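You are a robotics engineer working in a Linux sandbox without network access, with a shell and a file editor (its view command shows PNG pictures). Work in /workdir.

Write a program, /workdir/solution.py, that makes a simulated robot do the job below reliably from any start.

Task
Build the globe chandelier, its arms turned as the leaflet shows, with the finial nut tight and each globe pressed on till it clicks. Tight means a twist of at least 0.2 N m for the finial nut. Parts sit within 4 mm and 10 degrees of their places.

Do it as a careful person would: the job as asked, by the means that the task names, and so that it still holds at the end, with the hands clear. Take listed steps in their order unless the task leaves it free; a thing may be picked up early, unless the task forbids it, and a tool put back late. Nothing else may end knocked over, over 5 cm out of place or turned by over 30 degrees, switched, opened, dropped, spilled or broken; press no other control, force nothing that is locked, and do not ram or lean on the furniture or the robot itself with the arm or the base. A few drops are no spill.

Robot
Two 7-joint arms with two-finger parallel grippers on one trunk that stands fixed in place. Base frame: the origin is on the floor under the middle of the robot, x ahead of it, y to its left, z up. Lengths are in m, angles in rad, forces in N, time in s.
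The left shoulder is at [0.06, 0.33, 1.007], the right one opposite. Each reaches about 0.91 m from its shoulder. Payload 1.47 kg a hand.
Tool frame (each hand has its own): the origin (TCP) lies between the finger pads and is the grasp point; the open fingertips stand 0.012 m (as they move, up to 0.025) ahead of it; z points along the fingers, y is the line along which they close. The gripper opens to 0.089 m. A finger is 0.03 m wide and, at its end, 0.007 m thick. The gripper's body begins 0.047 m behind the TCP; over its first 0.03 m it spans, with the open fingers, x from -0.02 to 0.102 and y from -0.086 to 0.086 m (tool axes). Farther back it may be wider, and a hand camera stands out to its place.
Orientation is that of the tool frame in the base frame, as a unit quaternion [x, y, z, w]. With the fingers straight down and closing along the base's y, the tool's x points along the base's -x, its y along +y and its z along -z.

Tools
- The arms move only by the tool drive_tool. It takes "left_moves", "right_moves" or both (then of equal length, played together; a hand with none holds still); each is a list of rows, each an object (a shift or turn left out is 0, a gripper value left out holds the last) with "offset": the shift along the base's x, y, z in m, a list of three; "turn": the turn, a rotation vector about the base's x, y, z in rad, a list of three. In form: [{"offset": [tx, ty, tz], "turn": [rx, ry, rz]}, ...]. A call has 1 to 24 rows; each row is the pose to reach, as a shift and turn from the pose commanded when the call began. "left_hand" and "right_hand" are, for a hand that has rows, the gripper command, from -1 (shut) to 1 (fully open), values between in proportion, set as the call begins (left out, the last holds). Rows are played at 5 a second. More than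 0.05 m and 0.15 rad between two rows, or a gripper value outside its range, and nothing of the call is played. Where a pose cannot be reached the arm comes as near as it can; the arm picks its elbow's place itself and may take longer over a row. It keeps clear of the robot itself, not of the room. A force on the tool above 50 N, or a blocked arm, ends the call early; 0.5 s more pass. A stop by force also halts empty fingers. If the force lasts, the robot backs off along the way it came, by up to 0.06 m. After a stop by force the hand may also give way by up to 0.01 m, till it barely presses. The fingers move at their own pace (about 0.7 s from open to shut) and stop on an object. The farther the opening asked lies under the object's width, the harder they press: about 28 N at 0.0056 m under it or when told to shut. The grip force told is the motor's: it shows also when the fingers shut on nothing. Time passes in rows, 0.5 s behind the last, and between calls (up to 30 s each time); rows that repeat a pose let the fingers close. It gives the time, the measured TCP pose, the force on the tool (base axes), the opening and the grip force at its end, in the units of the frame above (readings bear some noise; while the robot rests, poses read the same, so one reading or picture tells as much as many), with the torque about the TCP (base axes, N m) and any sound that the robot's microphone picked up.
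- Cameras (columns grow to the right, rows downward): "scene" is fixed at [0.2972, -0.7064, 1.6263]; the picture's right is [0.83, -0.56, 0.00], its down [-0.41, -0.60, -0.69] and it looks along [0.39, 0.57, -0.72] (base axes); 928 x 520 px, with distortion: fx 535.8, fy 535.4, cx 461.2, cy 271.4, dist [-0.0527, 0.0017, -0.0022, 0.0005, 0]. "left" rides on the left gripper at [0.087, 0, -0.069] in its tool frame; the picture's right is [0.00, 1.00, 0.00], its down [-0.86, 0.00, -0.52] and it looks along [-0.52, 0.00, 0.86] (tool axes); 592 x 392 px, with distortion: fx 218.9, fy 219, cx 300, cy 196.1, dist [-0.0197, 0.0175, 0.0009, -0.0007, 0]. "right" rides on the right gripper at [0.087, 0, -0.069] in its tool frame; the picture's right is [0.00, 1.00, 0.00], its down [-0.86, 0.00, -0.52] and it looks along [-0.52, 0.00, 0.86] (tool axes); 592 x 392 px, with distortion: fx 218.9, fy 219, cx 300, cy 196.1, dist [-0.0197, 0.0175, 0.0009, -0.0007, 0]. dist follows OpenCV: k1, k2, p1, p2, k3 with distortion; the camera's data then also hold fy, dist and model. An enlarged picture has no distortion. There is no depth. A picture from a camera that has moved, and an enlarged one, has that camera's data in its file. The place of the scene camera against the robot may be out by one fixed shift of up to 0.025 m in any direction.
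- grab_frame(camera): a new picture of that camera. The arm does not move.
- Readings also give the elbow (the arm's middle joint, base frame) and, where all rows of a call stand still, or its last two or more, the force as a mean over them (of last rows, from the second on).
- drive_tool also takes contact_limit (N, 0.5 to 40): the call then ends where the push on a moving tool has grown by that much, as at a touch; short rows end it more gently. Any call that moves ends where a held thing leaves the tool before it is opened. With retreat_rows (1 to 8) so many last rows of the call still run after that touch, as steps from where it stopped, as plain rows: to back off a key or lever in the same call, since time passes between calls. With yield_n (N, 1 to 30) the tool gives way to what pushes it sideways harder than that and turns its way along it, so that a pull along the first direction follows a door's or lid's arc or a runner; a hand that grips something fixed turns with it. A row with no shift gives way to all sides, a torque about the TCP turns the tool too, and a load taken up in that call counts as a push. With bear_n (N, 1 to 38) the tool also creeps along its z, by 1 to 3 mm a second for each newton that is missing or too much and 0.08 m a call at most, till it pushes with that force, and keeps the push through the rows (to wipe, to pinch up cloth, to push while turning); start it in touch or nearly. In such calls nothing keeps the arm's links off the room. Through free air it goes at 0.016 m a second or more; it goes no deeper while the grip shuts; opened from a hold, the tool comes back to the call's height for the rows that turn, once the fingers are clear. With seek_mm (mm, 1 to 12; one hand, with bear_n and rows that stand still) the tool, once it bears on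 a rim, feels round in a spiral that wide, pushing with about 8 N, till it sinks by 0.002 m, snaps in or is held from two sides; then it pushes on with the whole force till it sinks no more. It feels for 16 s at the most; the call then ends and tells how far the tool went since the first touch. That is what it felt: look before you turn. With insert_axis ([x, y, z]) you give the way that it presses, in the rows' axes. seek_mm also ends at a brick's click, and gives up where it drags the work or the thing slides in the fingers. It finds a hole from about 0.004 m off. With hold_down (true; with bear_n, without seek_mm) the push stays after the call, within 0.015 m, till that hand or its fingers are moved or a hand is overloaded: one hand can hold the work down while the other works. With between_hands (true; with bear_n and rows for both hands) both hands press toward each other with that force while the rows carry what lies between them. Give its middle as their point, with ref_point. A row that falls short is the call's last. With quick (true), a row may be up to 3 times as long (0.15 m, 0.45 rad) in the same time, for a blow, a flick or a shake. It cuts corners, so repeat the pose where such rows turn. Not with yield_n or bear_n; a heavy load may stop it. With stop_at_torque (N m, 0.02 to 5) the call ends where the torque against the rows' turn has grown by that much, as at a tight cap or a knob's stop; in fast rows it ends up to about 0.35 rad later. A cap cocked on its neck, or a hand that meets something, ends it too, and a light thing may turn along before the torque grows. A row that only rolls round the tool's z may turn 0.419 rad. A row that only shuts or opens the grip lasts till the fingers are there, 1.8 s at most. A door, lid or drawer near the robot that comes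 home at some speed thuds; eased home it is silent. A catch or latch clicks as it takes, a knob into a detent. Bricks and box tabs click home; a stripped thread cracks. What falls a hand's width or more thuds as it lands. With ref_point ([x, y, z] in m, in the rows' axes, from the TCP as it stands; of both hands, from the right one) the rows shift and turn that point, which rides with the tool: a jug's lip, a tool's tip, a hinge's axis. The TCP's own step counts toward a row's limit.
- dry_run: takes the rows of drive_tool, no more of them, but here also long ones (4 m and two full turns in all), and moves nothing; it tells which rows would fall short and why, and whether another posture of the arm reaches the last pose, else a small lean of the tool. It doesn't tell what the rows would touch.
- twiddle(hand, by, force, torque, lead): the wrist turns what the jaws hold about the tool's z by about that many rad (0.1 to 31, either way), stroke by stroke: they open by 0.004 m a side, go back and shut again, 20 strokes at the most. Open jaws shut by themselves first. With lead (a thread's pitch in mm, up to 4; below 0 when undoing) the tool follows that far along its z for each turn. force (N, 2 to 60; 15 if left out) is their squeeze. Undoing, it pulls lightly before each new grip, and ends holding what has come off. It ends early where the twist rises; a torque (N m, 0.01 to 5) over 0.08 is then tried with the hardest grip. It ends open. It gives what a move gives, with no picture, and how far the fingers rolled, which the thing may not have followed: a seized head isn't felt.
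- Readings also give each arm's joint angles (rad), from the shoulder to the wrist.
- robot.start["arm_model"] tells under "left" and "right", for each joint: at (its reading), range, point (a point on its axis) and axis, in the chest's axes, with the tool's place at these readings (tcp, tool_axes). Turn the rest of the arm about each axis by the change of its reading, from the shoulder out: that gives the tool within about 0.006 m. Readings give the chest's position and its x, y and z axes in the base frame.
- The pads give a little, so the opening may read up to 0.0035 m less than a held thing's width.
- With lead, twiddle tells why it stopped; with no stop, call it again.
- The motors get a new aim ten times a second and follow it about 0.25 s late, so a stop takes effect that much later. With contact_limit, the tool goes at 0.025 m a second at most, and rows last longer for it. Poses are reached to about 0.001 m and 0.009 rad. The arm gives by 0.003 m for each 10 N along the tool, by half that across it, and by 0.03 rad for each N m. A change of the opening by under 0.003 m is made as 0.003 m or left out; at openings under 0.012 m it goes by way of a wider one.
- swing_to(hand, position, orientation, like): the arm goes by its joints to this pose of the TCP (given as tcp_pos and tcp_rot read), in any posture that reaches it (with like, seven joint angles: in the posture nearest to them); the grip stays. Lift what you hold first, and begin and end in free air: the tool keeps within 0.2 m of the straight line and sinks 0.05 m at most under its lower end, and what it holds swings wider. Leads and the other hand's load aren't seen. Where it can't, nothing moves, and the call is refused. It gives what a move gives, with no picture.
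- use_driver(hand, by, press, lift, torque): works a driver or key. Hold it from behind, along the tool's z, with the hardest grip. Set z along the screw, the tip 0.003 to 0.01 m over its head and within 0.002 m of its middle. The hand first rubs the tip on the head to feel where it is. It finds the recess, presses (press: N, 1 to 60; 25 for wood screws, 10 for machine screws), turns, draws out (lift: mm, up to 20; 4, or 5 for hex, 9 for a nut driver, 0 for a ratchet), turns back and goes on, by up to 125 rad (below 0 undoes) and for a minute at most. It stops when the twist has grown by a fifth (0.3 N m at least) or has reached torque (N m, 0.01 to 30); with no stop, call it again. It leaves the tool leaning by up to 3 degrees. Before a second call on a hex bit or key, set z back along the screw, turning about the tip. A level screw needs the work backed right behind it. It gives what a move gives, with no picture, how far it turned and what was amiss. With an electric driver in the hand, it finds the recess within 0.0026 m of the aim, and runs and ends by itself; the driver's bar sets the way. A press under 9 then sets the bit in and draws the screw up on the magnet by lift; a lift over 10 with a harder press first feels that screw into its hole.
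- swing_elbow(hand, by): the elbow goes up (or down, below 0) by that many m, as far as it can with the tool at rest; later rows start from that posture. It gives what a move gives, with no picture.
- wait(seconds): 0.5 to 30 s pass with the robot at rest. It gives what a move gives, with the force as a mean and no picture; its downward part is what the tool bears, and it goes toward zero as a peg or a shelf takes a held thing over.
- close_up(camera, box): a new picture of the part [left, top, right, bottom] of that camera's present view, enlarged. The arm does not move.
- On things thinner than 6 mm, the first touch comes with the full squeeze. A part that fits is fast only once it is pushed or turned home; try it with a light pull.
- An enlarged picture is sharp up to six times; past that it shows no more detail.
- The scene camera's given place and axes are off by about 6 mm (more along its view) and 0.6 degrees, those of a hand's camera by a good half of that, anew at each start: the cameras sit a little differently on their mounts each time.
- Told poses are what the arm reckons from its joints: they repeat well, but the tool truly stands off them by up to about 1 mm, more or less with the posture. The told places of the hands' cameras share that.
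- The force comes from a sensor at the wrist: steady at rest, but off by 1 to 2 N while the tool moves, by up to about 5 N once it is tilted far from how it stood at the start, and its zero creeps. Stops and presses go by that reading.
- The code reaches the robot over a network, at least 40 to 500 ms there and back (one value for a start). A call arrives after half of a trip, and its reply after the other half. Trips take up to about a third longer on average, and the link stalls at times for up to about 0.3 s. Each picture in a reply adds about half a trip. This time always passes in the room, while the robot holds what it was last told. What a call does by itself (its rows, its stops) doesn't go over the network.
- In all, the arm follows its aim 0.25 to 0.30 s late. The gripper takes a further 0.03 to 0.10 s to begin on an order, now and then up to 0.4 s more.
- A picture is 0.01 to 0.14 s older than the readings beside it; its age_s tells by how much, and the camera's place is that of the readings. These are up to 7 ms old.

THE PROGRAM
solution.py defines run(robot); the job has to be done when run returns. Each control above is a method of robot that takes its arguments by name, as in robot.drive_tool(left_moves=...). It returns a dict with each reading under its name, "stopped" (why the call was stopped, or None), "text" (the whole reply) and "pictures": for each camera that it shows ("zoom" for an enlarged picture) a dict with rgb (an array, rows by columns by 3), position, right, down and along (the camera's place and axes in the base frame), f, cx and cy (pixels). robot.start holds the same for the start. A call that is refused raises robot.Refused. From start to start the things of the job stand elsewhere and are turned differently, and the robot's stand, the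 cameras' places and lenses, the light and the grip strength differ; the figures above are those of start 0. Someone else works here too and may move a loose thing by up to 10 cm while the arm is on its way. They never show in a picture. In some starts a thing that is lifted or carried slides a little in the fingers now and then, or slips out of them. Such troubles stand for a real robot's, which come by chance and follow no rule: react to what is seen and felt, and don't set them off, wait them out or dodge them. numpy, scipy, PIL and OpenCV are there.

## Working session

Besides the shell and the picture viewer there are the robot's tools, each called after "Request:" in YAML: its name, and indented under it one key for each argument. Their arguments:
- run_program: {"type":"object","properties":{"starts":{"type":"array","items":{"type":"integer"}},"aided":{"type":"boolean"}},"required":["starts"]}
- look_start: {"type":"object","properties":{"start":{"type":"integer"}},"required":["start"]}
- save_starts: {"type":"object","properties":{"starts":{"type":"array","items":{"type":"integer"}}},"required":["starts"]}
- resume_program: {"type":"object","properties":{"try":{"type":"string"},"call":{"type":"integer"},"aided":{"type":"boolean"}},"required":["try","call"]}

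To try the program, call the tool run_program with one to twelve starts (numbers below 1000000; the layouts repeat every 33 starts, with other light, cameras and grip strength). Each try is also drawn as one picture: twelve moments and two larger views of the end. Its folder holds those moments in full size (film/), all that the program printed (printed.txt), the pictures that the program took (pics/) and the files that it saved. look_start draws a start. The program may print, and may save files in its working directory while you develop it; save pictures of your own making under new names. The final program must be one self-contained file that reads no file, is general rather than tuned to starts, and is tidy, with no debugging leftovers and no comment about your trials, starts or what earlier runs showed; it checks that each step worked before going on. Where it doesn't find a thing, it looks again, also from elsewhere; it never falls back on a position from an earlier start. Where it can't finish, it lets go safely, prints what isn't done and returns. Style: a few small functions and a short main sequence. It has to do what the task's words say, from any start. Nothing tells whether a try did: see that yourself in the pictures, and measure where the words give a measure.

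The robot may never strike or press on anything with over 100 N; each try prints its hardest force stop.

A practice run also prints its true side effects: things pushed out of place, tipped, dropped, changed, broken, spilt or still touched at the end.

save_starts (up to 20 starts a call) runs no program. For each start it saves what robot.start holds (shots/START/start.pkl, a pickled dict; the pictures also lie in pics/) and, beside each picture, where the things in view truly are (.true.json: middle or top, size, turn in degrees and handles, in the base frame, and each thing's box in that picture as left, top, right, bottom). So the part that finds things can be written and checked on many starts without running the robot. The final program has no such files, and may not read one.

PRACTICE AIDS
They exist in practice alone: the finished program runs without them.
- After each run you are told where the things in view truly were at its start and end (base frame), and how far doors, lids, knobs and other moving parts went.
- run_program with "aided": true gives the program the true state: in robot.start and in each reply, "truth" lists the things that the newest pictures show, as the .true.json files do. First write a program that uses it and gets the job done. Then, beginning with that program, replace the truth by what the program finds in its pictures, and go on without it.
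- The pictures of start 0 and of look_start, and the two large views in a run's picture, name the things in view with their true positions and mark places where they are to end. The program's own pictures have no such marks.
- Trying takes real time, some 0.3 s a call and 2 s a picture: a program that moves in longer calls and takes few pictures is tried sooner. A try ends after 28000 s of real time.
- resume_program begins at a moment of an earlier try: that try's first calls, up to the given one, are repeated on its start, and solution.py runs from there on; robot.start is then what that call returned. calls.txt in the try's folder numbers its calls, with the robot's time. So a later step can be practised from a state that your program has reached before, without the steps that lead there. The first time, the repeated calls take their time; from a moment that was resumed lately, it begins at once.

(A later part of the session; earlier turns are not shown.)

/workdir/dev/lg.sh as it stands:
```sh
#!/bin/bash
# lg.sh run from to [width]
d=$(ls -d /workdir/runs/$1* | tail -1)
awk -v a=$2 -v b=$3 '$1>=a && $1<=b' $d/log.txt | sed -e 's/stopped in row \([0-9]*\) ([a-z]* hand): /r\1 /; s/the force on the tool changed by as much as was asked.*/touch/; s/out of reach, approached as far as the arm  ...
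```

Request:
run_program:
  starts: [16,47,35,36,37,38,40,41]
  aided: true

```text
start 16: the program ran to its end; ended at 1167 s after 622 calls; force stops 0; side effects: none; picture: runs/018_start16/film.png
truly, at the start (base frame, m): chandelier stem middle [0.699, 0.023, 0.835], turned -109.0 degrees; long brass arm middle [0.697, 0.329, 0.76], turned 1.0 degrees; spacer sleeve middle [0.574, -0.415, 0.755], turned -93.0 degrees; medium brass arm middle [0.632, 0.415, 0.76], turned 0.0 degrees; spacer sleeve middle [0.665, -0.44, 0.755], turned -98.0 degrees; short brass arm middle [0.618, 0.243, 0.76], turned 13.0 degrees; opal globe middle [0.569, -0.25, 0.775], turned -90.0 degrees; opal globe middle [0.654, -0.25, 0.775], turned -90.0 degrees; opal globe middle [0.739, -0.25, 0.775], turned -90.0 degrees; opal globe middle [0.569, -0.335, 0.775], turned -90.0 degrees; opal globe middle [0.654, -0.335, 0.775], turned -90.0 degrees; opal globe middle [0.739, -0.335, 0.775], turned -90.0 degrees; finial nut middle [0.795, -0.422, 0.753], turned -62.0 degrees
truly, at the end (base frame, m): chandelier stem middle [0.578, -0.05, 0.835], turned -80.0 degrees; long brass arm middle [0.578, -0.05, 0.82], turned -82.0 degrees; spacer sleeve middle [0.578, -0.05, 0.885], turned -83.0 degrees; medium brass arm middle [0.578, -0.05, 0.87], turned -19.0 degrees; spacer sleeve middle [0.578, -0.05, 0.835], turned -94.0 degrees; short brass arm middle [0.578, -0.05, 0.92], turned 40.0 degrees; opal globe middle [0.557, 0.099, 0.849], turned 130.0 degrees; opal globe middle [0.599, -0.198, 0.849], turned -81.0 degrees; opal globe middle [0.469, -0.013, 0.899], turned 160.0 degrees; opal globe middle [0.687, -0.087, 0.899], turned 44.0 degrees; opal globe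 middle [0.639, 0.001, 0.949], turned 40.0 degrees; finial nut middle [0.578, -0.05, 0.933], turned -35.0 degrees
156 251s Trying again: the medium arm is not in the fingers.
268 426s Trying again: the short arm did not go on.
620 1162s The chandelier is built.

start 47: the program ran to its end; ended at 1094 s after 643 calls; force stops 0; side effects: none; picture: runs/018_start47/film.png
truly, at the start (base frame, m): chandelier stem middle [0.69, -0.008, 0.835], turned -103.0 degrees; long brass arm middle [0.73, 0.303, 0.76], turned 0.0 degrees; spacer sleeve middle [0.53, -0.417, 0.755], turned -117.0 degrees; medium brass arm middle [0.743, 0.413, 0.76], turned 5.0 degrees; spacer sleeve middle [0.644, -0.423, 0.755], turned -109.0 degrees; short brass arm middle [0.703, 0.136, 0.76], turned 8.0 degrees; opal globe middle [0.569, -0.25, 0.775], turned -90.0 degrees; opal globe middle [0.654, -0.25, 0.775], turned -90.0 degrees; opal globe middle [0.739, -0.25, 0.775], turned -90.0 degrees; opal globe middle [0.569, -0.335, 0.775], turned -90.0 degrees; opal globe middle [0.654, -0.335, 0.775], turned -90.0 degrees; opal globe middle [0.739, -0.335, 0.775], turned -90.0 degrees; finial nut middle [0.716, -0.446, 0.753], turned -90.0 degrees
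truly, at the end (base frame, m): chandelier stem middle [0.583, -0.05, 0.835], turned -80.0 degrees; long brass arm middle [0.583, -0.05, 0.82], turned -82.0 degrees; spacer sleeve middle [0.582, -0.05, 0.885], turned 132.0 degrees; medium brass arm middle [0.583, -0.05, 0.87], turned -21.0 degrees; spacer sleeve middle [0.582, -0.05, 0.835], turned -121.0 degrees; short brass arm middle [0.583, -0.05, 0.92], turned 41.0 degrees; opal globe middle [0.562, 0.099, 0.849], turned 131.0 degrees; opal globe middle [0.604, -0.198, 0.849], turned -80.0 degrees; opal globe middle [0.475, -0.009, 0.899], turned -169.0 degrees; opal globe middle [0.69, -0.091, 0.899], turned 40.0 degrees; opal globe middle [0.643, 0.002, 0.949], turned 101.0 degrees; finial nut middle [0.583, -0.05, 0.933], turned -105.0 degrees
178 229s Trying again: the medium arm did not go on.
187 240s Trying again: the medium arm does not sit right in the fingers.
641 1089s The chandelier is built.

start 35: the program ran to its end; ended at 995 s after 594 calls; force stops 1, the hardest at 50 N; side effects: none; picture: runs/018_start35/film.png
truly, at the start (base frame, m): chandelier stem middle [0.7, -0.043, 0.835], turned -89.0 degrees; long brass arm middle [0.749, 0.302, 0.76], turned 3.0 degrees; spacer sleeve middle [0.537, -0.406, 0.755], turned -80.0 degrees; medium brass arm middle [0.697, 0.417, 0.76], turned 11.0 degrees; spacer sleeve middle [0.603, -0.448, 0.755], turned -90.0 degrees; short brass arm middle [0.748, 0.165, 0.76], turned 2.0 degrees; opal globe middle [0.569, -0.25, 0.775], turned -90.0 degrees; opal globe middle [0.654, -0.25, 0.775], turned -90.0 degrees; opal globe middle [0.739, -0.25, 0.775], turned -90.0 degrees; opal globe middle [0.569, -0.335, 0.775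], turned -90.0 degrees; opal globe middle [0.654, -0.335, 0.775], turned -90.0 degrees; opal globe middle [0.739, -0.335, 0.775], turned -90.0 degrees; finial nut middle [0.726, -0.449, 0.753], turned -64.0 degrees
truly, at the end (base frame, m): chandelier stem middle [0.574, -0.048, 0.835], turned -80.0 degrees; long brass arm middle [0.575, -0.048, 0.82], turned -80.0 degrees; spacer sleeve middle [0.575, -0.048, 0.885], turned 138.0 degrees; medium brass arm middle [0.574, -0.048, 0.87], turned -23.0 degrees; spacer sleeve middle [0.574, -0.048, 0.835], turned -86.0 degrees; short brass arm middle [0.574, -0.048, 0.92], turned 39.0 degrees; opal globe middle [0.549, 0.1, 0.849], turned 132.0 degrees; opal globe middle [0.6, -0.196, 0.849], turned -79.0 degrees; opal globe middle [0.469, -0.002, 0.899], turned -168.0 degrees; opal globe middle [0.68, -0.093, 0.899], turned -19.0 degrees; opal globe middle [0.512, -0.098, 0.949], turned -123.0 degrees; opal globe middle [0.637, 0.002, 0.949], turned 42.0 degrees; finial nut middle [0.574, -0.048, 0.933], turned -76.0 degrees
99 127s Trying again: the long arm did not go on.
592 990s The chandelier is built.

start 36: the program ran to its end; ended at 1257 s after 666 calls; force stops 0; side effects: none; picture: runs/018_start36/film.png
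truly, at the start (base frame, m): chandelier stem middle [0.673, -0.019, 0.835], turned -83.0 degrees; long brass arm middle [0.754, 0.291, 0.76], turned 1.0 degrees; spacer sleeve middle [0.592, -0.413, 0.755], turned -116.0 degrees; medium brass arm middle [0.666, 0.382, 0.76], turned 18.0 degrees; spacer sleeve middle [0.72, -0.427, 0.755], turned -92.0 degrees; short brass arm middle [0.739, 0.149, 0.76], turned -32.0 degrees; opal globe middle [0.57, -0.249, 0.775], turned -86.0 degrees; opal globe middle [0.654, -0.25, 0.775], turned -90.0 degrees; opal globe middle [0.739, -0.25, 0.775], turned -90.0 degrees; opal globe middle [0.569, -0.337, 0.775], turned -85.0 degrees; opal globe middle [0.654, -0.335, 0.775], turned -90.0 degrees; opal globe middle [0.738, -0.337, 0.775], turned -91.0 degrees; finial nut middle [0.766, -0.453, 0.753], turned -105.0 degrees
truly, at the end (base frame, m): chandelier stem middle [0.578, -0.05, 0.835], turned -79.0 degrees; long brass arm middle [0.578, -0.05, 0.82], turned -81.0 degrees; medium brass arm middle [0.578, -0.05, 0.87], turned -19.0 degrees; spacer sleeve middle [0.578, -0.05, 0.835], turned -121.0 degrees; short brass arm middle [0.578, -0.05, 0.92], turned 42.0 degrees; opal globe middle [0.553, 0.098, 0.849], turned 166.0 degrees; opal globe middle [0.603, -0.198, 0.849], turned -79.0 degrees; opal globe middle [0.469, -0.012, 0.899], turned 163.0 degrees; opal globe middle [0.686, -0.088, 0.899], turned 46.0 degrees; opal globe middle [0.637, 0.004, 0.949], turned 41.0 degrees; finial nut middle [0.578, -0.05, 0.933], turned -114.0 degrees
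171 256s Trying again: the medium arm is not in the fingers.
211 313s Trying again: the medium arm did not go on.
664 1253s The chandelier is built.

start 37: the program ran to its end; ended at 970 s after 556 calls; force stops 0; side effects: none; picture: runs/018_start37/film.png
truly, at the start (base frame, m): chandelier stem middle [0.694, 0.026, 0.835], turned -72.0 degrees; long brass arm middle [0.752, 0.324, 0.76], turned -1.0 degrees; spacer sleeve middle [0.571, -0.409, 0.755], turned -77.0 degrees; medium brass arm middle [0.656, 0.418, 0.76], turned 16.0 degrees; spacer sleeve middle [0.645, -0.401, 0.755], turned -95.0 degrees; short brass arm middle [0.763, 0.199, 0.76], turned 14.0 degrees; opal globe middle [0.569, -0.25, 0.775], turned -90.0 degrees; opal globe middle [0.654, -0.249, 0.775], turned -97.0 degrees; opal globe middle [0.739, -0.25, 0.775], turned -90.0 degrees; opal globe middle [0.569, -0.335, 0.775], turned -90.0 degrees; opal globe middle [0.654, -0.335, 0.775], turned -90.0 degrees; opal globe middle [0.739, -0.335, 0.775], turned -90.0 degrees; finial nut middle [0.727, -0.427, 0.753], turned -67.0 degrees
truly, at the end (base frame, m): chandelier stem middle [0.576, -0.048, 0.835], turned -80.0 degrees; long brass arm middle [0.576, -0.048, 0.82], turned -82.0 degrees; spacer sleeve middle [0.576, -0.048, 0.835], turned -63.0 degrees; medium brass arm middle [0.576, -0.048, 0.87], turned -21.0 degrees; spacer sleeve middle [0.576, -0.049, 0.885], turned -90.0 degrees; short brass arm middle [0.576, -0.048, 0.92], turned 37.0 degrees; opal globe middle [0.556, 0.1, 0.849], turned 137.0 degrees; opal globe middle [0.596, -0.197, 0.849], turned -87.0 degrees; opal globe middle [0.469, -0.007, 0.899], turned 161.0 degrees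; opal globe middle [0.684, -0.089, 0.899], turned 40.0 degrees; opal globe middle [0.512, -0.096, 0.949], turned -124.0 degrees; opal globe middle [0.64, 0.0, 0.949], turned 41.0 degrees; finial nut middle [0.576, -0.048, 0.933], turned -86.0 degrees
554 965s The chandelier is built.

start 38: the program ran to its end; ended at 1016 s after 543 calls; force stops 0; side effects: none; picture: runs/018_start38/film.png
truly, at the start (base frame, m): chandelier stem middle [0.737, 0.005, 0.835], turned -77.0 degrees; long brass arm middle [0.754, 0.306, 0.76], turned -1.0 degrees; spacer sleeve middle [0.549, -0.448, 0.755], turned -65.0 degrees; medium brass arm middle [0.668, 0.429, 0.76], turned 22.0 degrees; spacer sleeve middle [0.729, -0.403, 0.755], turned -81.0 degrees; short brass arm middle [0.677, 0.204, 0.76], turned -16.0 degrees; opal globe middle [0.569, -0.25, 0.775], turned -90.0 degrees; opal globe middle [0.654, -0.25, 0.775], turned -90.0 degrees; opal globe middle [0.739, -0.25, 0.775], turned -90.0 degrees; opal globe middle [0.569, -0.335, 0.775], turned -90.0 degrees; opal globe middle [0.654, -0.335, 0.775], turned -90.0 degrees; opal globe middle [0.739, -0.335, 0.775], turned -90.0 degrees; finial nut middle [0.736, -0.461, 0.753], turned -88.0 degrees
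truly, at the end (base frame, m): chandelier stem middle [0.565, -0.051, 0.835], turned -80.0 degrees; long brass arm middle [0.566, -0.051, 0.82], turned -80.0 degrees; spacer sleeve middle [0.566, -0.051, 0.885], turned -55.0 degrees; medium brass arm middle [0.566, -0.051, 0.87], turned -18.0 degrees; spacer sleeve middle [0.565, -0.05, 0.835], turned -65.0 degrees; short brass arm middle [0.565, -0.051, 0.92], turned 41.0 degrees; opal globe middle [0.541, 0.097, 0.849], turned 130.0 degrees; opal globe middle [0.59, -0.199, 0.849], turned -80.0 degrees; opal globe middle [0.456, -0.014, 0.899], turned 161.0 degrees; opal globe middle [0.675, -0.087, 0.899], turned 39.0 degrees; opal globe middle [0.626, 0.002, 0.949], turned 41.0 degrees; finial nut middle [0.565, -0.051, 0.933], turned -98.0 degrees
541 1011s The chandelier is built.

start 40: the program ran to its end; ended at 1000 s after 590 calls; force stops 0; side effects: none; picture: runs/018_start40/film.png
truly, at the start (base frame, m): chandelier stem middle [0.7, 0.038, 0.835], turned -102.0 degrees; long brass arm middle [0.697, 0.312, 0.76], turned 4.0 degrees; spacer sleeve middle [0.582, -0.442, 0.755], turned -81.0 degrees; medium brass arm middle [0.661, 0.413, 0.76], turned -12.0 degrees; spacer sleeve middle [0.665, -0.412, 0.755], turned -59.0 degrees; short brass arm middle [0.707, 0.227, 0.76], turned 12.0 degrees; opal globe middle [0.569, -0.25, 0.775], turned -90.0 degrees; opal globe middle [0.654, -0.25, 0.775], turned -90.0 degrees; opal globe middle [0.739, -0.25, 0.775], turned -90.0 degrees; opal globe middle [0.569, -0.335, 0.775], turned -90.0 degrees; opal globe middle [0.654, -0.335, 0.775], turned -90.0 degrees; opal globe middle [0.739, -0.335, 0.775], turned -90.0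 degrees; finial nut middle [0.738, -0.427, 0.753], turned -117.0 degrees
truly, at the end (base frame, m): chandelier stem middle [0.59, -0.044, 0.835], turned -80.0 degrees; long brass arm middle [0.59, -0.044, 0.82], turned -82.0 degrees; medium brass arm middle [0.59, -0.044, 0.87], turned -19.0 degrees; spacer sleeve middle [0.59, -0.044, 0.885], turned -64.0 degrees; short brass arm middle [0.59, -0.044, 0.92], turned 42.0 degrees; opal globe middle [0.569, 0.105, 0.849], turned 101.0 degrees; opal globe middle [0.611, -0.192, 0.849], turned -74.0 degrees; opal globe middle [0.481, -0.007, 0.899], turned 162.0 degrees; opal globe middle [0.699, -0.081, 0.899], turned -19.0 degrees; opal globe middle [0.649, 0.01, 0.949], turned 109.0 degrees; finial nut middle [0.59, -0.044, 0.933], turned -125.0 degrees
146 208s Trying again: the medium arm is not where it should be.
241 356s Trying again: the left hand stopped in row 4 (left hand): the held thing left the tool; th
587 994s The chandelier is built.

start 41: the program ran to its end; ended at 1024 s after 558 calls; force stops 0; side effects: none; picture: runs/018_start41/film.png
truly, at the start (base frame, m): chandelier stem middle [0.749, 0.024, 0.835], turned -99.0 degrees; long brass arm middle [0.69, 0.315, 0.76], turned -2.0 degrees; spacer sleeve middle [0.574, -0.417, 0.755], turned -75.0 degrees; medium brass arm middle [0.721, 0.409, 0.76], turned 6.0 degrees; spacer sleeve middle [0.665, -0.438, 0.755], turned -115.0 degrees; short brass arm middle [0.735, 0.211, 0.76], turned 20.0 degrees; opal globe middle [0.569, -0.25, 0.775], turned -90.0 degrees; opal globe middle [0.654, -0.25, 0.775], turned -90.0 degrees; opal globe middle [0.739, -0.25, 0.775], turned -90.0 degrees; opal globe middle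 [0.569, -0.335, 0.775], turned -90.0 degrees; opal globe middle [0.654, -0.335, 0.775], turned -90.0 degrees; opal globe middle [0.739, -0.335, 0.775], turned -90.0 degrees; finial nut middle [0.737, -0.427, 0.753], turned -53.0 degrees
truly, at the end (base frame, m): chandelier stem middle [0.571, -0.048, 0.835], turned -81.0 degrees; long brass arm middle [0.571, -0.049, 0.82], turned -81.0 degrees; spacer sleeve middle [0.571, -0.048, 0.885], turned -67.0 degrees; medium brass arm middle [0.571, -0.049, 0.87], turned -20.0 degrees; spacer sleeve middle [0.572, -0.048, 0.835], turned -162.0 degrees; short brass arm middle [0.571, -0.048, 0.92], turned 39.0 degrees; opal globe middle [0.548, 0.1, 0.849], turned 130.0 degrees; opal globe middle [0.594, -0.197, 0.849], turned -80.0 degrees; opal globe middle [0.463, -0.009, 0.899], turned -169.0 degrees; opal globe middle [0.679, -0.088, 0.899], turned 39.0 degrees; opal globe middle [0.509, -0.099, 0.949], turned 175.0 degrees; opal globe middle [0.633, 0.002, 0.949], turned 71.0 degrees; finial nut middle [0.571, -0.048, 0.933], turned -26.0 degrees
556 1020s The chandelier is built.
```

```bash
cd /workdir; for s in 16 47 35 36 37 38 40 41; do echo "== $s"; grep -E "EXP" runs/018_start$s/log.txt | cut -d' ' -f1,4- | tr '\n' '|' | sed 's/ arm//g'; echo; done
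```

```text
== 16
86 long sag 4.0 dx -0.6 yaw -1.6|100 sunk long 133.9 of 137.0|115 survey 1 calls 7 [-0.1 -0.4] -0.0|137 sunk sleeve 82.1 of 82.0|181 medium sag 4.0 dx 1.2 yaw 1.8|189 sunk medium 83.7 of 87.0|203 survey 3 calls 7 [ 0.3 -0.1] -0.1|226 sunk sleeve 63.3 of 67.0|252 short sag 2.5 dx -0.3 yaw 1.8|268 sunk short 0.6 of 37.0|284 sunk short 33.6 of 37.0|333 sunk finial nut 7.6 of 11.0|353 survey 6 calls 7 [ 1.  -1.4] -0.1|377 sunk globe 20.2 of 24.0|404 sunk globe 20.2 of 24.0|433 sunk globe 19.7 of 24.0|459 sunk globe 19.7 of 24.0|471 survey 10 calls 7 [ 0.7 -1.7] 0.0|495 sunk globe 20.6 of 24.0|524 sunk globe 20.3 of 24.0|
== 47
85 long sag 4.0 dx -0.6 yaw -1.6|100 sunk long 133.8 of 137.0|114 survey 1 calls 7 [-0.4 -1.3] 0.2|136 sunk sleeve 81.5 of 82.0|162 medium sag 4.0 dx 1.2 yaw 1.8|178 sunk medium 0.1 of 87.0|226 sunk medium 83.0 of 87.0|239 survey 3 calls 7 [ 0.7 -0.6] 0.1|263 sunk sleeve 65.3 of 67.0|313 short sag 2.5 dx -0.3 yaw 1.8|321 sunk short 33.1 of 37.0|352 sunk finial nut 7.3 of 11.0|372 survey 6 calls 7 [-1.2 -0.1] -2.8|396 sunk globe 20.9 of 24.0|423 sunk globe 19.1 of 24.0|453 sunk globe 20.8 of 24.0|480 sunk globe 19.6 of 24.0|492 survey 10 calls 7 [-0.6 -0.3] -2.8|516 sunk globe 19.7 of 24.0|546 sunk globe 20.2 of 24.0|
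== 35
83 long sag 4.0 dx -0.6 yaw -1.6|99 sunk long 0.6 of 137.0|119 sunk long 133.6 of 137.0|132 survey 1 calls 7 [ 0.1 -1.6] -0.1|154 sunk sleeve 82.7 of 82.0|180 medium sag 4.0 dx 1.2 yaw 1.8|195 sunk medium 28.5 of 87.0|208 survey 3 calls 7 [ 1.5 -0.2] 0.8|234 sunk sleeve 63.2 of 67.0|260 short sag 2.5 dx -0.3 yaw 1.8|269 sunk short 32.4 of 37.0|297 sunk finial nut 6.5 of 11.0|318 survey 6 calls 7 [ 0.5 -1.2] -4.9|342 sunk globe 20.9 of 24.0|370 sunk globe 20.5 of 24.0|401 sunk globe 19.9 of 24.0|430 sunk globe 20.8 of 24.0|442 survey 10 calls 7 [ 0.4 -1.2] -5.0|468 sunk globe 21.5 of 24.0|499 sunk globe 20.2 of 24.0|
== 36
85 long sag 4.0 dx -0.6 yaw -1.6|115 sunk long 38.2 of 137.0|130 survey 1 calls 7 [ 0.2 -1.5] -0.2|152 sunk sleeve 82.1 of 82.0|195 medium sag 4.0 dx 1.2 yaw 1.8|211 sunk medium 0.3 of 87.0|254 sunk medium 82.7 of 87.0|266 survey 3 calls 7 [ 1.1 -1. ] 0.4|289 sunk sleeve 64.0 of 67.0|319 short sag 2.5 dx -0.3 yaw 1.8|328 sunk short 33.9 of 37.0|376 sunk finial nut 7.5 of 11.0|397 survey 6 calls 7 [ 0.5 -1.2] -2.1|421 sunk globe 20.4 of 24.0|448 sunk globe 19.7 of 24.0|478 sunk globe 19.7 of 24.0|504 sunk globe 21.1 of 24.0|516 survey 10 calls 7 [ 0.6 -1.2] -2.0|540 sunk globe 21.0 of 24.0|569 sunk globe 20.8 of 24.0|
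== 37
82 long sag 4.0 dx -0.6 yaw -1.6|93 sunk long 133.5 of 137.0|107 survey 1 calls 7 [ 0.2 -1.6] -0.0|129 sunk sleeve 81.8 of 82.0|155 medium sag 4.0 dx 1.2 yaw 1.8|167 sunk medium 83.9 of 87.0|180 survey 3 calls 7 [ 0.7 -0.7] 0.5|203 sunk sleeve 63.4 of 67.0|229 short sag 2.5 dx -0.3 yaw 1.8|237 sunk short 32.8 of 37.0|264 sunk finial nut 7.7 of 11.0|285 survey 6 calls 7 [-0.2 -1.7] -6.1|309 sunk globe 20.2 of 24.0|337 sunk globe 19.9 of 24.0|367 sunk globe 19.9 of 24.0|393 sunk globe 20.5 of 24.0|405 survey 10 calls 7 [-0.4 -1.7] -6.0|429 sunk globe 20.9 of 24.0|458 sunk globe 19.9 of 24.0|
== 38
83 long sag 4.0 dx -0.6 yaw -1.6|92 sunk long 132.8 of 137.0|107 survey 1 calls 7 [-0.1 -1.1] 0.0|129 sunk sleeve 82.2 of 82.0|155 medium sag 4.0 dx 1.2 yaw 1.8|163 sunk medium 82.8 of 87.0|175 survey 3 calls 7 [ 0.7 -0.8] 1.1|198 sunk sleeve 63.7 of 67.0|226 short sag 2.5 dx -0.3 yaw 1.8|230 sunk short 30.3 of 37.0|258 sunk finial nut 7.6 of 11.0|278 survey 6 calls 7 [ 0.9 -1.1] -1.6|302 sunk globe 19.8 of 24.0|329 sunk globe 21.0 of 24.0|359 sunk globe 19.4 of 24.0|385 sunk globe 19.8 of 24.0|397 survey 10 calls 7 [ 0.6 -1.7] -0.8|421 sunk globe 20.7 of 24.0|449 sunk globe 20.0 of 24.0|
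== 40
85 long sag 4.0 dx -0.6 yaw -1.6|94 sunk long 134.2 of 137.0|109 survey 1 calls 7 [ 0.8 -1.7] 0.3|131 sunk sleeve 81.8 of 82.0|175 medium sag 4.0 dx 1.2 yaw 1.8|184 sunk medium 83.5 of 87.0|197 survey 3 calls 7 [ 0.7 -0.5] 0.6|220 sunk sleeve 63.2 of 67.0|266 short sag 2.5 dx -0.3 yaw 1.8|274 sunk short 33.7 of 37.0|302 sunk finial nut 7.5 of 11.0|320 survey 6 calls 5 [ 0.2 -0.6] -1.4|344 sunk globe 19.8 of 24.0|371 sunk globe 20.8 of 24.0|400 sunk globe 19.9 of 24.0|428 sunk globe 20.6 of 24.0|439 survey 10 calls 7 [ 0.2 -0.7] -1.4|464 sunk globe 19.7 of 24.0|493 sunk globe 20.0 of 24.0|
== 41
84 long sag 4.0 dx -0.6 yaw -1.6|98 sunk long 133.9 of 137.0|111 survey 1 calls 7 [ 0.2 -0.1] -0.1|133 sunk sleeve 82.0 of 82.0|159 medium sag 4.0 dx 1.2 yaw 1.8|167 sunk medium 83.7 of 87.0|180 survey 3 calls 7 [-0.3 -0.1] 1.2|203 sunk sleeve 64.1 of 67.0|231 short sag 2.5 dx -0.3 yaw 1.8|239 sunk short 33.9 of 37.0|267 sunk finial nut 4.9 of 11.0|287 survey 6 calls 7 [-0.  -0.8] -3.2|311 sunk globe 20.1 of 24.0|338 sunk globe 20.2 of 24.0|368 sunk globe 19.9 of 24.0|394 sunk globe 19.2 of 24.0|405 survey 10 calls 7 [-0.2 -1. ] -3.4|430 sunk globe 20.7 of 24.0|460 sunk globe 19.8 of 24.0|
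```

```bash
cd /workdir && dev/lg.sh 018_start35 82 104 220
```

```text
83 109s FIT check_hold long arm [82,83] (0.5480 -0.1621 0.9467 y-79.7 r0.1 p-0.0) q0.86 d [-0.2 -0.7 -0.4] truth [0.549,-0.163] z0.944 y-79 t0
83 109s FIT check_hold long arm [82,83] (0.5480 -0.1622 0.9467 y-79.7 r0.1 p-0.0) q0.86 d [ 0.1 -0.7 3.8] truth [0.549,-0.163] z0.944 y-79 t0
83 109s FIT check_hold long arm [82,83] (0.5476 -0.1599 0.9338 y-79.7 r-0.0 p4.3) q0.33 FAIL d [-0.8 -0.7 -5.1] truth [0.549,-0.163] z0.944 y-79 t0
83 109s FIT check_hold long arm [82,83] (0.5477 -0.1580 0.9276 y-79.5 r0.1 p7.1) q0.28 FAIL d [-1.2 -0.3 -7.4] truth [0.549,-0.163] z0.944 y-79 t0
83 109s EXP long arm sag 4.0 dx -0.6 yaw -1.6
84 112s l lower<lower [0.5627 0.0326 0.9635] y-81 l4.0 F [0.2,0.2,-2.6] T [0.14,0.05,-0.01] g 0.012 q 0.9 0.4 2.1 
85 114s l lower<lower [0.5623 0.0324 0.941 ] y-81 l3.9 F [-0.1,0.1,-2.6] T [0.16,0.06,-0.03] g 0.012 q 0.9 0.4 2.1 STOP r8 touch
86 116s l lower<lower [0.5623 0.0324 0.9409] y-81 l3.9 F [-0.9,0.0,-2.3] T [0.14,0.03,-0.06] g 0.012 q 0.9 0.4 2.1 STOP r2 touch
88 116s FIT check_hold long arm [87,88] (0.5742 -0.0490 0.9189 y-81.3 r-0.1 p-4.9) q0.87 d [2.2 0.1 5.9] truth [0.575,-0.047] z0.906 y-81 t4
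88 116s FIT check_hold long arm [87,88] (0.5737 -0.0463 0.9060 y-81.3 r-0.2 p0.6) q0.32 FAIL d [-0. 0. -2.8] truth [0.575,-0.047] z0.906 y-81 t4
88 116s FIT check_hold long arm [87,88] (0.5739 -0.0449 0.9001 y-81.1 r-0.2 p3.1) q0.28 FAIL d [-0.4 0.5 -4.7] truth [0.575,-0.047] z0.906 y-81 t4
88 116s FIT check_hold long arm [87,88] (0.5738 -0.0464 0.8960 y-81.3 r-0.2 p6.5) q0.24 FAIL d [ 2.1 0.2 -4.3] truth [0.575,-0.047] z0.906 y-81 t4
89 117s l ease<lower [0.5623 0.0304 0.9477] y-81 l1.1 F [-0.7,0.7,-2.0] T [0.16,0.07,-0.06] g 0.012 q 0.9 0.4 2.2 
90 118s l lower<lower [0.5622 0.0299 0.9477] y-81 l1.1 F [-0.6,-0.2,-2.3] T [0.17,0.05,-0.05] g 0.012 q 0.9 0.4 2.2 STOP r2 touch
92 118s FIT check_hold long arm [91,92] (0.5740 -0.0480 0.9190 y-80.9 r0.1 p0.7) q0.85 d [-1.3 -0.4 0.4] truth [0.575,-0.049] z0.914 y-81 t1
92 118s FIT check_hold long arm [91,92] (0.5740 -0.0480 0.9190 y-80.9 r0.1 p0.7) q0.84 d [-1.1 -0.4 4.5] truth [0.575,-0.049] z0.914 y-81 t1
92 118s FIT check_hold long arm [91,92] (0.5740 -0.0471 0.9085 y-80.8 r0.1 p4.0) q0.32 FAIL d [-0.9 -0.2 -1.9] truth [0.575,-0.049] z0.914 y-81 t1
92 118s FIT check_hold long arm [91,92] (0.5739 -0.0450 0.9019 y-80.7 r0.0 p7.1) q0.17 FAIL d [-1.7 0. -4.6] truth [0.575,-0.049] z0.914 y-81 t1
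93 120s l ease<lower [0.5622 0.0305 0.946 ] y-81 l0.6 F [-0.1,1.7,-1.9] T [0.2,0.05,0.02] g 0.012 q 0.9 0.4 2.2 
94 122s l lower<lower [0.5629 0.0308 0.9453] y-81 l0.3 F [-1.1,0.8,-2.3] T [0.13,0.1,-0.12] g 0.012 q 0.9 0.4 2.1 STOP r3 touch
96 122s FIT check_hold long arm [95,96] (0.5737 -0.0476 0.9181 y-81.6 r0.1 p-0.4) q0.86 d [-0.1 -0.1 0.3] truth [0.574,-0.048] z0.916 y-81 t0
96 122s FIT check_hold long arm [95,96] (0.5737 -0.0476 0.9181 y-81.6 r0.2 p-0.4) q0.86 d [ 0.1 -0.1 4.5] truth [0.574,-0.048] z0.916 y-81 t0
96 122s FIT check_hold long arm [95,96] (0.5735 -0.0464 0.9045 y-81.6 r0.1 p3.8) q0.35 FAIL d [ 0.3 -0.1 -5. ] truth [0.574,-0.048] z0.916 y-81 t0
96 122s FIT check_hold long arm [95,96] (0.5734 -0.0433 0.8989 y-81.5 r0.1 p7.0) q0.31 FAIL d [-1.5 0.3 -6.8] truth [0.574,-0.048] z0.916 y-81 t0
97 124s l ease<lower [0.5618 0.0303 0.9462] y-81 l0.7 F [0.2,1.6,-2.3] T [0.2,0.05,0.02] g 0.012 q 0.9 0.4 2.2 
98 125s l lower<lower [0.5615 0.0309 0.9447] y-81 l0.5 F [-0.2,1.4,-1.4] T [0.11,0.12,-0.04] g 0.012 q 0.9 0.4 2.2 STOP r3 touch
99 127s l lower<lower [0.5614 0.0305 0.9626] y-81 l0.6 F [0.3,-0.2,-2.7] T [0.2,0.07,-0.01] g 0.012 q 0.9 0.4 2.2 
99 127s EXP sunk long arm 0.6 of 137.0
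99 127s PRINT Trying again: the long arm did not go on.
100 128s l travel<park [0.561 0.0296 1.0149] y-81 l0.7 F [0.3,0.0,-2.4] T [0.15,0.07,-0.01] g 0.012 q 0.9 0.4 2.2 
101 134s l travel<park [0.4868 0.2713 1.026 ] y108 l0.1 F [0.5,0.0,-2.3] T [-0.19,0.0,-0.02] g 0.012 q 0.7 -0.2 -1.0 
102 136s l travel<park [0.4602 0.3588 1.0301] y45 l0.1 F [0.3,-0.2,-2.5] T [-0.1,0.16,0.0] g 0.012 q 0.7 -0.4 -2.2 
103 137s l swing<park [0.4602 0.3602 1.0299] y45 l0.1 F [0.3,-0.3,-2.4] T [-0.09,0.17,-0.01] g 0.012 q -0.0 -0.3 -2.4 
104 142s l travel<look_past_load [0.516 0.0331 1.0186] y-142 l0.2 F [0.4,0.0,-2.5] T [0.09,-0.08,-0.01] g 0.012 q 0.2 0.2 1.3 
```

```bash
cd /workdir && grep -E "FIT (sight|survey|seen_on_seat [lms][oeh])" runs/018_start37/log.txt | grep -v FAIL | cut -c1-170 | head -30; grep -E "STOP.*(50|above|force on the tool was)" runs/018_start35/log.txt | cut -c1-300 | head
```

```text
80 109s FIT sight stem [79, 80] (0.5750 -0.0492 0.7404 y100.4 r0.0 p-0.0) q0.95  d [-1.2 -0.5  0.4] truth [0.576, -0.048] z0.740 y-80 t0
97 131s FIT seen_on_seat long arm [96, 97] (0.5748 -0.0489 0.8023 y-81.4 r0.0 p-0.0) q0.65  d [-0.3 -0.1  2.3] truth [0.576, -0.048] z0.800 y-81 t0
107 144s FIT survey stem [106, 107] (0.5753 -0.0507 0.7390 y100.4 r-0.0 p-0.0) q0.94  d [-0.   4.8 -1. ] truth [0.576, -0.048] z0.740 y-80 t0
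126 170s FIT sight stem [125, 126] (0.5743 -0.0478 0.7399 y99.9 r0.0 p-0.0) q0.94  d [ 1.5  0.4 -0.1] truth [0.576, -0.048] z0.740 y-80 t0
153 204s FIT sight stem [152, 153] (0.5743 -0.0500 0.7406 y99.9 r-0.0 p-0.0) q0.91  d [-2.2  0.4  0.6] truth [0.576, -0.048] z0.740 y-80 t0
172 225s FIT seen_on_seat medium arm [171, 172] (0.5741 -0.0495 0.8521 y-18.0 r0.0 p-0.0) q0.73  d [-0.4  0.5  2.1] truth [0.576, -0.048] z0.850 y-18 t0
180 233s FIT survey stem [179, 180] (0.5750 -0.0507 0.7387 y100.3 r-0.0 p-0.0) q0.92  d [-2.4  3.2 -1.3] truth [0.576, -0.048] z0.740 y-80 t0
199 261s FIT sight stem [198, 199] (0.5746 -0.0476 0.7403 y99.7 r0.0 p-0.0) q0.88  d [ 2.3 -0.8  0.3] truth [0.576, -0.048] z0.740 y-80 t0
227 300s FIT sight stem [226, 227] (0.5750 -0.0506 0.7396 y99.6 r0.0 p-0.0) q0.83  d [-3.   0.1 -0.4] truth [0.576, -0.048] z0.740 y-80 t0
241 314s FIT seen_on_seat short arm [240, 241] (0.5742 -0.0500 0.9022 y41.4 r0.0 p-0.0) q0.88  d [-0.3  1.1  2.2] truth [0.576, -0.048] z0.900 y41 t0
260 340s FIT sight stem [259, 260] (0.5748 -0.0472 0.7410 y100.4 r-0.0 p0.0) q0.85  d [ 3.4 -0.4  1. ] truth [0.576, -0.048] z0.740 y-80 t0
285 561s FIT survey stem [284, 285] (0.5747 -0.0490 0.7413 y94.3 r0.0 p-0.0) q0.68  d [1.9 5.1 1.3] truth [0.576, -0.048] z0.740 y-80 t0
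305 603s FIT sight socket [305] (0.5545 0.1005 0.8007 y-79.6 r-0.0 p0.0) q0.93  d [1.  6.7 0.7] 
333 643s FIT sight socket [333] (0.5949 -0.1973 0.8004 y100.4 r0.0 p0.0) q0.98  d [-1.2  7.4  0.4] 
363 692s FIT sight socket [363] (0.4666 -0.0072 0.8504 y-19.6 r-0.0 p0.0) q0.94  d [-0.4  1.5  0.4] 
389 732s FIT sight socket [389] (0.6824 -0.0898 0.8501 y160.4 r0.0 p0.0) q0.98  d [-0.6  4.1  0.1] 
405 749s FIT survey stem [404, 405] (0.5744 -0.0489 0.7413 y94.4 r0.0 p-0.0) q0.68  d [-6.8  1.4  1.3] truth [0.576, -0.048] z0.740 y-80 t0
425 789s FIT sight socket [425] (0.5097 -0.0957 0.9004 y-4.6 r0.0 p0.0) q0.92  d [-4.4  3.   0.4] 
454 830s FIT sight socket [454] (0.6393 -0.0005 0.9003 y-139.6 r-0.0 p0.0) q0.95  d [0.6 6.2 0.3] 
575 971s   r press_globe<press_single [ 0.5124 -0.0956  0.9997] y-4 l0.1 F [-1.1, -0.5, 0.5] T [0.04, -0.03, 0.01] g 0.0 q 0.1 0.1 -2.6 STOP stopped in row 1 (right hand): the force on the tool passed its limit at 50 N (the readings are from after the stop); the commande {'heard': 'snap', 'stops so 
581 981s   r touch_globe<press_single [0.6375 0.0036 1.0008] y-139 l0.4 F [-0.7, -0.6, 0.1] T [0.08, -0.07, 0.01] g 0.0 q 0.5 0.8 -0.2 STOP stopped in row 9 (right hand): the force on the tool changed by as much as was asked; the commanded pose now lies on the row's lin {'stops so far': '1, the hard
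```

```bash
cd /workdir && dev/lg.sh 018_start35 556 592 200 | cut -d' ' -f1,2,4- ; grep -E "FIT (sight socket|seen_on_seat globe)" runs/018_start35/log.txt | tail -4 | cut -c1-170
```

```text
556 948s press_globe<press_single [ 0.6805 -0.0921 0.9507] y161 l0.3 F [-0.9,-0.1,6.5] T [-0.01,-0.05,0.0] g 0.0 q 0.4 0.7 0.7 
557 949s press_globe<press_single [ 0.6811 -0.0916 0.9504] y161 l0.3 F [-2.5,-1.1,8.8] T [-0.02,-0.01,0.01] g 0.0 q 0.4 0.7 0.7 
558 950s press_globe<press_single [ 0.681 -0.0916 0.9504] y161 l0.3 F [-2.3,-0.7,11.2] T [0.01,-0.02,0.0] g 0.0 q 0.4 0.7 0.7 
559 951s press_globe<press_single [ 0.681 -0.0914 0.9503] y161 l0.6 F [-1.9,-1.4,13.3] T [0.01,-0.01,0.0] g 0.0 q 0.4 0.7 0.7 
560 952s press_globe<press_single [ 0.6814 -0.0913 0.9502] y161 l0.5 F [-2.6,-1.0,14.5] T [0.0,0.03,0.01] g 0.0 q 0.4 0.7 0.7 
561 952s press_globe<press_single [ 0.6813 -0.0913 0.9494] y161 l0.6 F [-3.9,-1.7,16.8] T [0.05,0.07,0.04] g 0.0 q 0.4 0.7 0.7 {'heard': 'snap'}
562 953s press_globe<press_single [ 0.6808 -0.0915 0.9495] y161 l0.3 F [-0.4,-0.4,5.8] T [0.1,-0.08,0.03] g 0.0 q 0.4 0.7 0.7 
563 954s press_single [ 0.6799 -0.0922 0.9591] y161 l0.2 F [-0.3,-0.9,-0.6] T [0.13,-0.05,0.0] g 0.0 q 0.4 0.7 0.7 
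564 955s grip<release [ 0.68 -0.0922 0.9593] y161 l0.2 F [-0.3,-0.8,-0.3] T [0.13,-0.06,0.0] g 0.0 q 0.4 0.8 0.7 
565 956s travel<touch_globe [ 0.6734 -0.0952 1.0147] y161 l0.2 F [-0.2,-0.2,-1.1] T [0.03,-0.02,0.01] g 0.0 q 0.4 0.8 0.7 
566 961s travel<touch_globe [ 0.5304 -0.0958 1.0158] y-27 l0.2 F [-0.3,-0.8,-0.9] T [0.12,-0.05,0.0] g 0.0 q 0.1 0.2 -2.2 
567 962s travel<touch_globe [ 0.5107 -0.0961 1.0153] y-3 l0.2 F [-0.8,-0.4,-1.0] T [0.07,-0.11,0.0] g 0.0 q 0.1 0.1 -2.6 
568 965s touch_globe<press_single [ 0.5109 -0.0956 1.0006] y-4 l0.2 F [-0.8,-0.9,0.2] T [0.11,-0.07,0.01] g 0.0 q 0.1 0.1 -2.6 STOP r10 touch
569 966s press_globe<press_single [ 0.511 -0.0955 1.0005] y-4 l0.2 F [-1.2,-1.1,2.7] T [0.1,-0.08,0.01] g 0.0 q 0.1 0.1 -2.6 
570 966s press_globe<press_single [ 0.5112 -0.0954 1.0004] y-4 l0.3 F [-2.3,-1.7,5.9] T [0.08,-0.05,0.0] g 0.0 q 0.1 0.1 -2.6 
571 967s press_globe<press_single [ 0.5111 -0.0955 1.0003] y-4 l0.4 F [-2.2,-1.4,8.4] T [0.09,-0.03,0.01] g 0.0 q 0.1 0.1 -2.6 
572 968s press_globe<press_single [ 0.5112 -0.0954 1.0003] y-4 l0.3 F [-3.1,-1.8,11.3] T [0.05,-0.05,0.0] g 0.0 q 0.1 0.1 -2.6 
573 969s press_globe<press_single [ 0.5117 -0.0955 0.9999] y-4 l0.2 F [-3.3,-1.7,14.1] T [-0.01,0.0,0.0] g 0.0 q 0.1 0.1 -2.6 
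574 970s press_globe<press_single [ 0.512 -0.0952 0.9998] y-4 l0.4 F [-2.7,-2.6,15.8] T [-0.01,0.01,0.0] g 0.0 q 0.1 0.1 -2.6 
575 971s press_globe<press_single [ 0.5124 -0.0956 0.9997] y-4 l0.1 F [-1.1,-0.5,0.5] T [0.04,-0.03,0.01] g 0.0 q 0.1 0.1 -2.6 STOP r1 the force on the tool passed its limit at 50 N (the readings ar
576 972s press_globe<press_single [ 0.5122 -0.096 1.0081] y-4 l0.4 F [0.0,-0.7,-0.8] T [0.11,-0.01,0.0] g 0.0 q 0.1 0.1 -2.6 {'stops so far': '1,the hardest at 50 N'}
577 973s press_single [ 0.5125 -0.0954 1.0227] y-4 l0.4 F [-0.3,-0.4,-0.6] T [0.07,-0.06,0.0] g 0.0 q 0.1 0.1 -2.6 {'stops so far': '1,the hardest at 50 N'}
578 973s grip<release [ 0.5125 -0.0954 1.0224] y-4 l0.3 F [-0.2,-0.4,-0.6] T [0.07,-0.04,0.0] g 0.0 q 0.1 0.1 -2.6 {'stops so far': '1,the hardest at 50 N'}
579 977s travel<touch_globe [ 0.6286 -0.0003 1.0155] y-139 l0.4 F [-0.4,-0.7,-0.1] T [0.11,-0.07,0.01] g 0.0 q 0.5 0.8 -0.2 {'stops so far': '1,the hardest at 50 N'}
580 978s travel<touch_globe [0.6372 0.0037 1.0153] y-139 l0.4 F [-0.5,-0.5,-0.6] T [0.08,-0.08,0.0] g 0.0 q 0.5 0.9 -0.2 {'stops so far': '1,the hardest at 50 N'}
581 981s touch_globe<press_single [0.6375 0.0036 1.0008] y-139 l0.4 F [-0.7,-0.6,0.1] T [0.08,-0.07,0.01] g 0.0 q 0.5 0.8 -0.2 STOP r9 touch
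582 981s press_globe<press_single [0.6376 0.0037 1.0008] y-139 l0.5 F [-0.6,-0.6,2.3] T [0.06,-0.07,0.01] g 0.0 q 0.5 0.8 -0.2 {'stops so far': '1,the hardest at 50 N'}
583 982s press_globe<press_single [0.6373 0.0039 1.0007] y-138 l0.4 F [-0.3,-1.3,4.5] T [0.06,-0.09,0.01] g 0.0 q 0.5 0.8 -0.2 {'stops so far': '1,the hardest at 50 N'}
584 983s press_globe<press_single [0.6375 0.0038 1.0006] y-138 l0.4 F [-1.3,-1.1,6.7] T [0.06,-0.07,0.01] g 0.0 q 0.5 0.8 -0.2 {'stops so far': '1,the hardest at 50 N'}
585 984s press_globe<press_single [0.6376 0.0038 1.0006] y-139 l0.5 F [-1.7,-1.3,8.8] T [0.08,-0.04,0.01] g 0.0 q 0.5 0.8 -0.2 {'stops so far': '1,the hardest at 50 N'}
586 985s press_globe<press_single [0.6377 0.0039 1.0005] y-139 l0.5 F [-2.2,-1.6,11.0] T [0.03,-0.02,0.01] g 0.0 q 0.5 0.8 -0.2 {'stops so far': '1,the hardest at 50 N'}
587 986s press_globe<press_single [0.6378 0.004 1.0005] y-139 l0.7 F [-2.4,-1.7,13.4] T [0.02,0.01,0.01] g 0.0 q 0.5 0.8 -0.2 {'stops so far': '1,the hardest at 50 N'}
588 986s press_globe<press_single [0.6378 0.0041 1.0003] y-139 l0.8 F [-2.2,-1.7,15.6] T [0.03,0.0,0.01] g 0.0 q 0.5 0.8 -0.2 {'stops so far': '1,the hardest at 50 N'}
589 987s press_globe<press_single [0.6378 0.004 1.0003] y-139 l0.9 F [-2.1,-1.3,16.6] T [0.04,0.0,0.01] g 0.0 q 0.5 0.8 -0.2 {'stops so far': '1,the hardest at 50 N'}
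590 988s press_globe<press_single [0.6372 0.0036 0.9995] y-139 l0.8 F [-4.6,-3.0,19.2] T [-0.01,0.05,0.01] g 0.0 q 0.5 0.8 -0.2 {'heard': 'snap','stops so far': '1,the hardest at 50 N'}
591 989s press_globe<press_single [0.6373 0.0035 0.9995] y-139 l0.3 F [-1.6,-1.4,5.6] T [0.08,-0.06,0.0] g 0.0 q 0.5 0.8 -0.2 {'stops so far': '1,the hardest at 50 N'}
592 990s press_single [0.6372 0.0033 1.0097] y-139 l0.2 F [-0.2,-0.7,-0.7] T [0.12,-0.03,0.0] g 0.0 q 0.5 0.8 -0.2 {'stops so far': '1,the hardest at 50 N'}
592 990s The chandelier is built.
464 816s FIT sight socket [464] (0.5104 -0.0963 0.9004 y-3.7 r-0.0 p0.0) q0.97  d [-3.1  2.   0.4] 
472 823s FIT seen_on_seat globe [472] (0.5107 -0.0959 0.9268 y-3.7 r-0.0 p0.0) q1.00  d [-2.9  2.4  2.8] truth [0.512, -0.097] z0.925 y-123 t0
495 857s FIT sight socket [495] (0.6367 0.0039 0.9006 y-138.7 r0.0 p0.0) q0.94  d [-0.3  4.4  0.6] 
503 866s FIT seen_on_seat globe [503] (0.6371 0.0040 0.9267 y-138.7 r0.0 p-0.0) q1.00  d [-0.6  4.6  2.7] truth [0.637, 0.002] z0.925 y41 t0
```

```bash
cd /workdir && dev/lg.sh 018_start40 10 40 170 | grep -E "bring_stem|CAL" | cut -d' ' -f1,3- | cut -c1-150; echo; dev/lg.sh 018_start40 234 250 190 | cut -d' ' -f1,2,4-; python dev/margins.py 018 | cut -c1-200 | head -9
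```

```text
12 l travel<bring_stem [0.6205 0.0553 1.0146] y-12 l50.0 F [0.4,0.3,-1.6] T [-0.08,-0.14,-0.02] g 0.0499 q 0.4 0.1 -1.9 
13 l travel<bring_stem [0.6211 0.0555 0.9121] y-12 l50.0 F [0.6,0.3,-1.3] T [-0.06,-0.09,-0.02] g 0.0499 q 0.4 0.3 -1.2 
15 FIT bring_stem stem [14,15] (0.6975 0.0391 0.7360 y77.9 r0.0 p0.0) q0.77 d [ 1. -2.1 -2.1] truth [0.7,0.038] z0.740 y-102 t0
16 l bring_stem [0.6529 0.049 0.8845] y-12 l50.0 F [0.4,0.3,-1.5] T [-0.07,-0.13,-0.02] g 0.0499 q 0.4 0.5 -1.1 
17 l bring_stem [0.697 0.0396 0.846 ] y-12 l50.0 F [0.5,-0.1,-1.1] T [-0.02,-0.08,0.03] g 0.0499 q 0.4 0.7 -1.1 
18 l grip<bring_stem [0.6968 0.0391 0.8462] y-12 l50.1 F [-0.7,0.5,-1.4] T [-0.08,-0.07,-0.15] g 0.014 q 0.4 0.7 -1.1 
19 l bring_stem [0.6968 0.0391 0.8462] y-12 l49.9 F [0.8,-0.3,-3.7] T [0.02,-0.17,0.08] g 0.014 q 0.4 0.7 -1.1 
20 l bring_stem [0.6968 0.0391 0.8462] y-12 l49.8 F [1.1,-0.1,-7.7] T [-0.09,-0.03,-0.11] g 0.014 q 0.4 0.7 -1.1 
21 l bring_stem [0.6969 0.0391 0.8462] y-12 l49.7 F [-0.2,0.1,-11.8] T [-0.01,-0.08,0.02] g 0.014 q 0.4 0.7 -1.1 
22 l bring_stem [ 0.5756 -0.046 0.8525] y10 l50.9 F [3.7,3.5,-1.7] T [0.14,-0.06,0.07] g 0.014 q 0.7 0.5 -1.0 
23 l bring_stem [ 0.5755 -0.0461 0.8525] y10 l50.9 F [0.5,6.2,-0.3] T [0.22,0.04,0.1] g 0.014 q 0.7 0.5 -1.0 
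25 l bring_stem [ 0.5085 -0.061 0.8968] y10 l50.2 F [0.2,0.0,-1.6] T [0.04,-0.16,0.03] g 0.0495 q 0.8 0.3 -1.1 
27 FIT bring_stem stem [26,27] (0.5865 -0.0443 0.7361 y99.5 r0.0 p0.0) q0.84 d [ 2.8 -17.3 -3.9] truth [0.589,-0.044] z0.740 y-80 t0

235 345s take short arm [234,235] (0.7062 0.2274 0.7416 y12.0 r0.0 p-0.0) q0.90 d [-0.5 -0.1 0.4] truth [0.707,0.227] z0.740 y12 t0
236 347s take<pick_up [0.6653 0.2187 0.8184] y12 l0.1 F [0.0,0.0,-0.1] T [0.01,0.0,0.01] g 0.0359 q 0.1 0.7 -2.7 
237 350s take<pick_up [0.6652 0.2191 0.7683] y12 l0.1 F [-0.3,-0.1,0.0] T [0.03,-0.04,0.01] g 0.0359 q 0.1 0.7 -2.7 
238 352s grip<take [0.6652 0.2188 0.7684] y12 l0.1 F [-0.4,0.2,1.0] T [-0.01,0.2,0.0] g 0.0121 q 0.1 0.7 -2.7 
239 353s take<pick_up [0.6656 0.2196 0.7761] y12 l0.1 F [-0.2,0.1,-2.1] T [-0.01,0.03,0.0] g 0.0121 q 0.1 0.7 -2.7 
240 355s take<pick_up [0.6655 0.2187 0.8489] y12 l0.3 F [-0.5,-0.1,-2.3] T [0.02,0.02,0.0] g 0.0121 q 0.1 0.6 -2.7 
241 356s travel<look_past_load [0.6653 0.2187 0.9741] y12 l0.2 F [-0.7,0.1,-0.5] T [0.01,-0.1,0.0] g 0.0 q 0.1 0.5 -2.7 STOP r4 the held thing left the tool; the commanded pose is now the 
241 356s Trying again: the left hand r4 the held thing left the tool; the commanded pose is now the measured one.
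242 358s grip<release [0.6646 0.2198 0.9733] y12 l0.1 F [0.0,-0.1,-0.2] T [0.02,0.0,0.0] g 0.0359 q 0.1 0.5 -2.7 
243 359s travel<park [0.6644 0.2181 1.0155] y12 l0.1 F [0.0,0.0,-0.1] T [0.0,0.0,-0.01] g 0.0359 q 0.1 0.5 -2.7 
244 361s travel<park [0.4593 0.3601 1.0295] y45 l0.3 F [0.1,-0.1,-0.5] T [0.03,0.03,0.0] g 0.0359 q -0.1 -0.3 -2.4 
245 362s grip<release [0.4605 0.3596 1.0301] y45 l0.1 F [-0.1,0.1,-0.2] T [0.0,-0.01,0.01] g 0.0885 q -0.1 -0.3 -2.4 
246 364s travel<find [0.5999 0.3296 1.0293] y20 l0.5 F [-0.1,-0.1,-0.3] T [0.02,-0.02,0.01] g 0.0885 q -0.1 0.2 -2.8 
247 364s short arm ['0.714 0.230 18','0.778 0.254 21','0.640 0.206 15']
249 364s find short arm [248,249] (0.7072 0.2278 0.7413 y20.3 r-0.0 p-0.0) q0.89 d [-7.1 0. 1.3] truth [0.708,0.227] z0.740 y20 t0
250 369s grip<release [0.5996 0.33 1.0298] y20 l0.5 F [-0.1,-0.1,-0.2] T [0.02,-0.02,0.01] g 0.0355 q -0.1 0.2 -2.8 
16 click 17 19 18 19 19 19 | pull 0.1/-6.8N | rolled 34 | maxF 15 {} OOR 0
35 click 15 19 15 17 16 19 | pull 0.1/-6.6N | rolled 41 | maxF 13 {} OOR 0
36 click 16 19 18 19 20 18 | pull 0.1/-8.0N | rolled 35 | maxF 15 {} OOR 0
37 click 18 16 18 19 19 18 | pull 0.0/-5.9N | rolled 44 | maxF 14 {} OOR 0
38 click 17 17 20 21 17 18 | pull 0.2/-6.1N | rolled 34 | maxF 14 {} OOR 0
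40 click 15 16 18 18 18 18 | pull 0.1/-8.5N | rolled 34 | maxF 12 {'thud:travel': 1} OOR 1
41 click 18 19 19 19 20 18 | pull 0.1/-7.3N | rolled 34 | maxF 13 {} OOR 0
47 click 19 16 19 19 19 18 | pull 0.0/-11.5N | rolled 38 | maxF 15 {} OOR 0
bring_stem stem              n 16 med 0.81 low 
```

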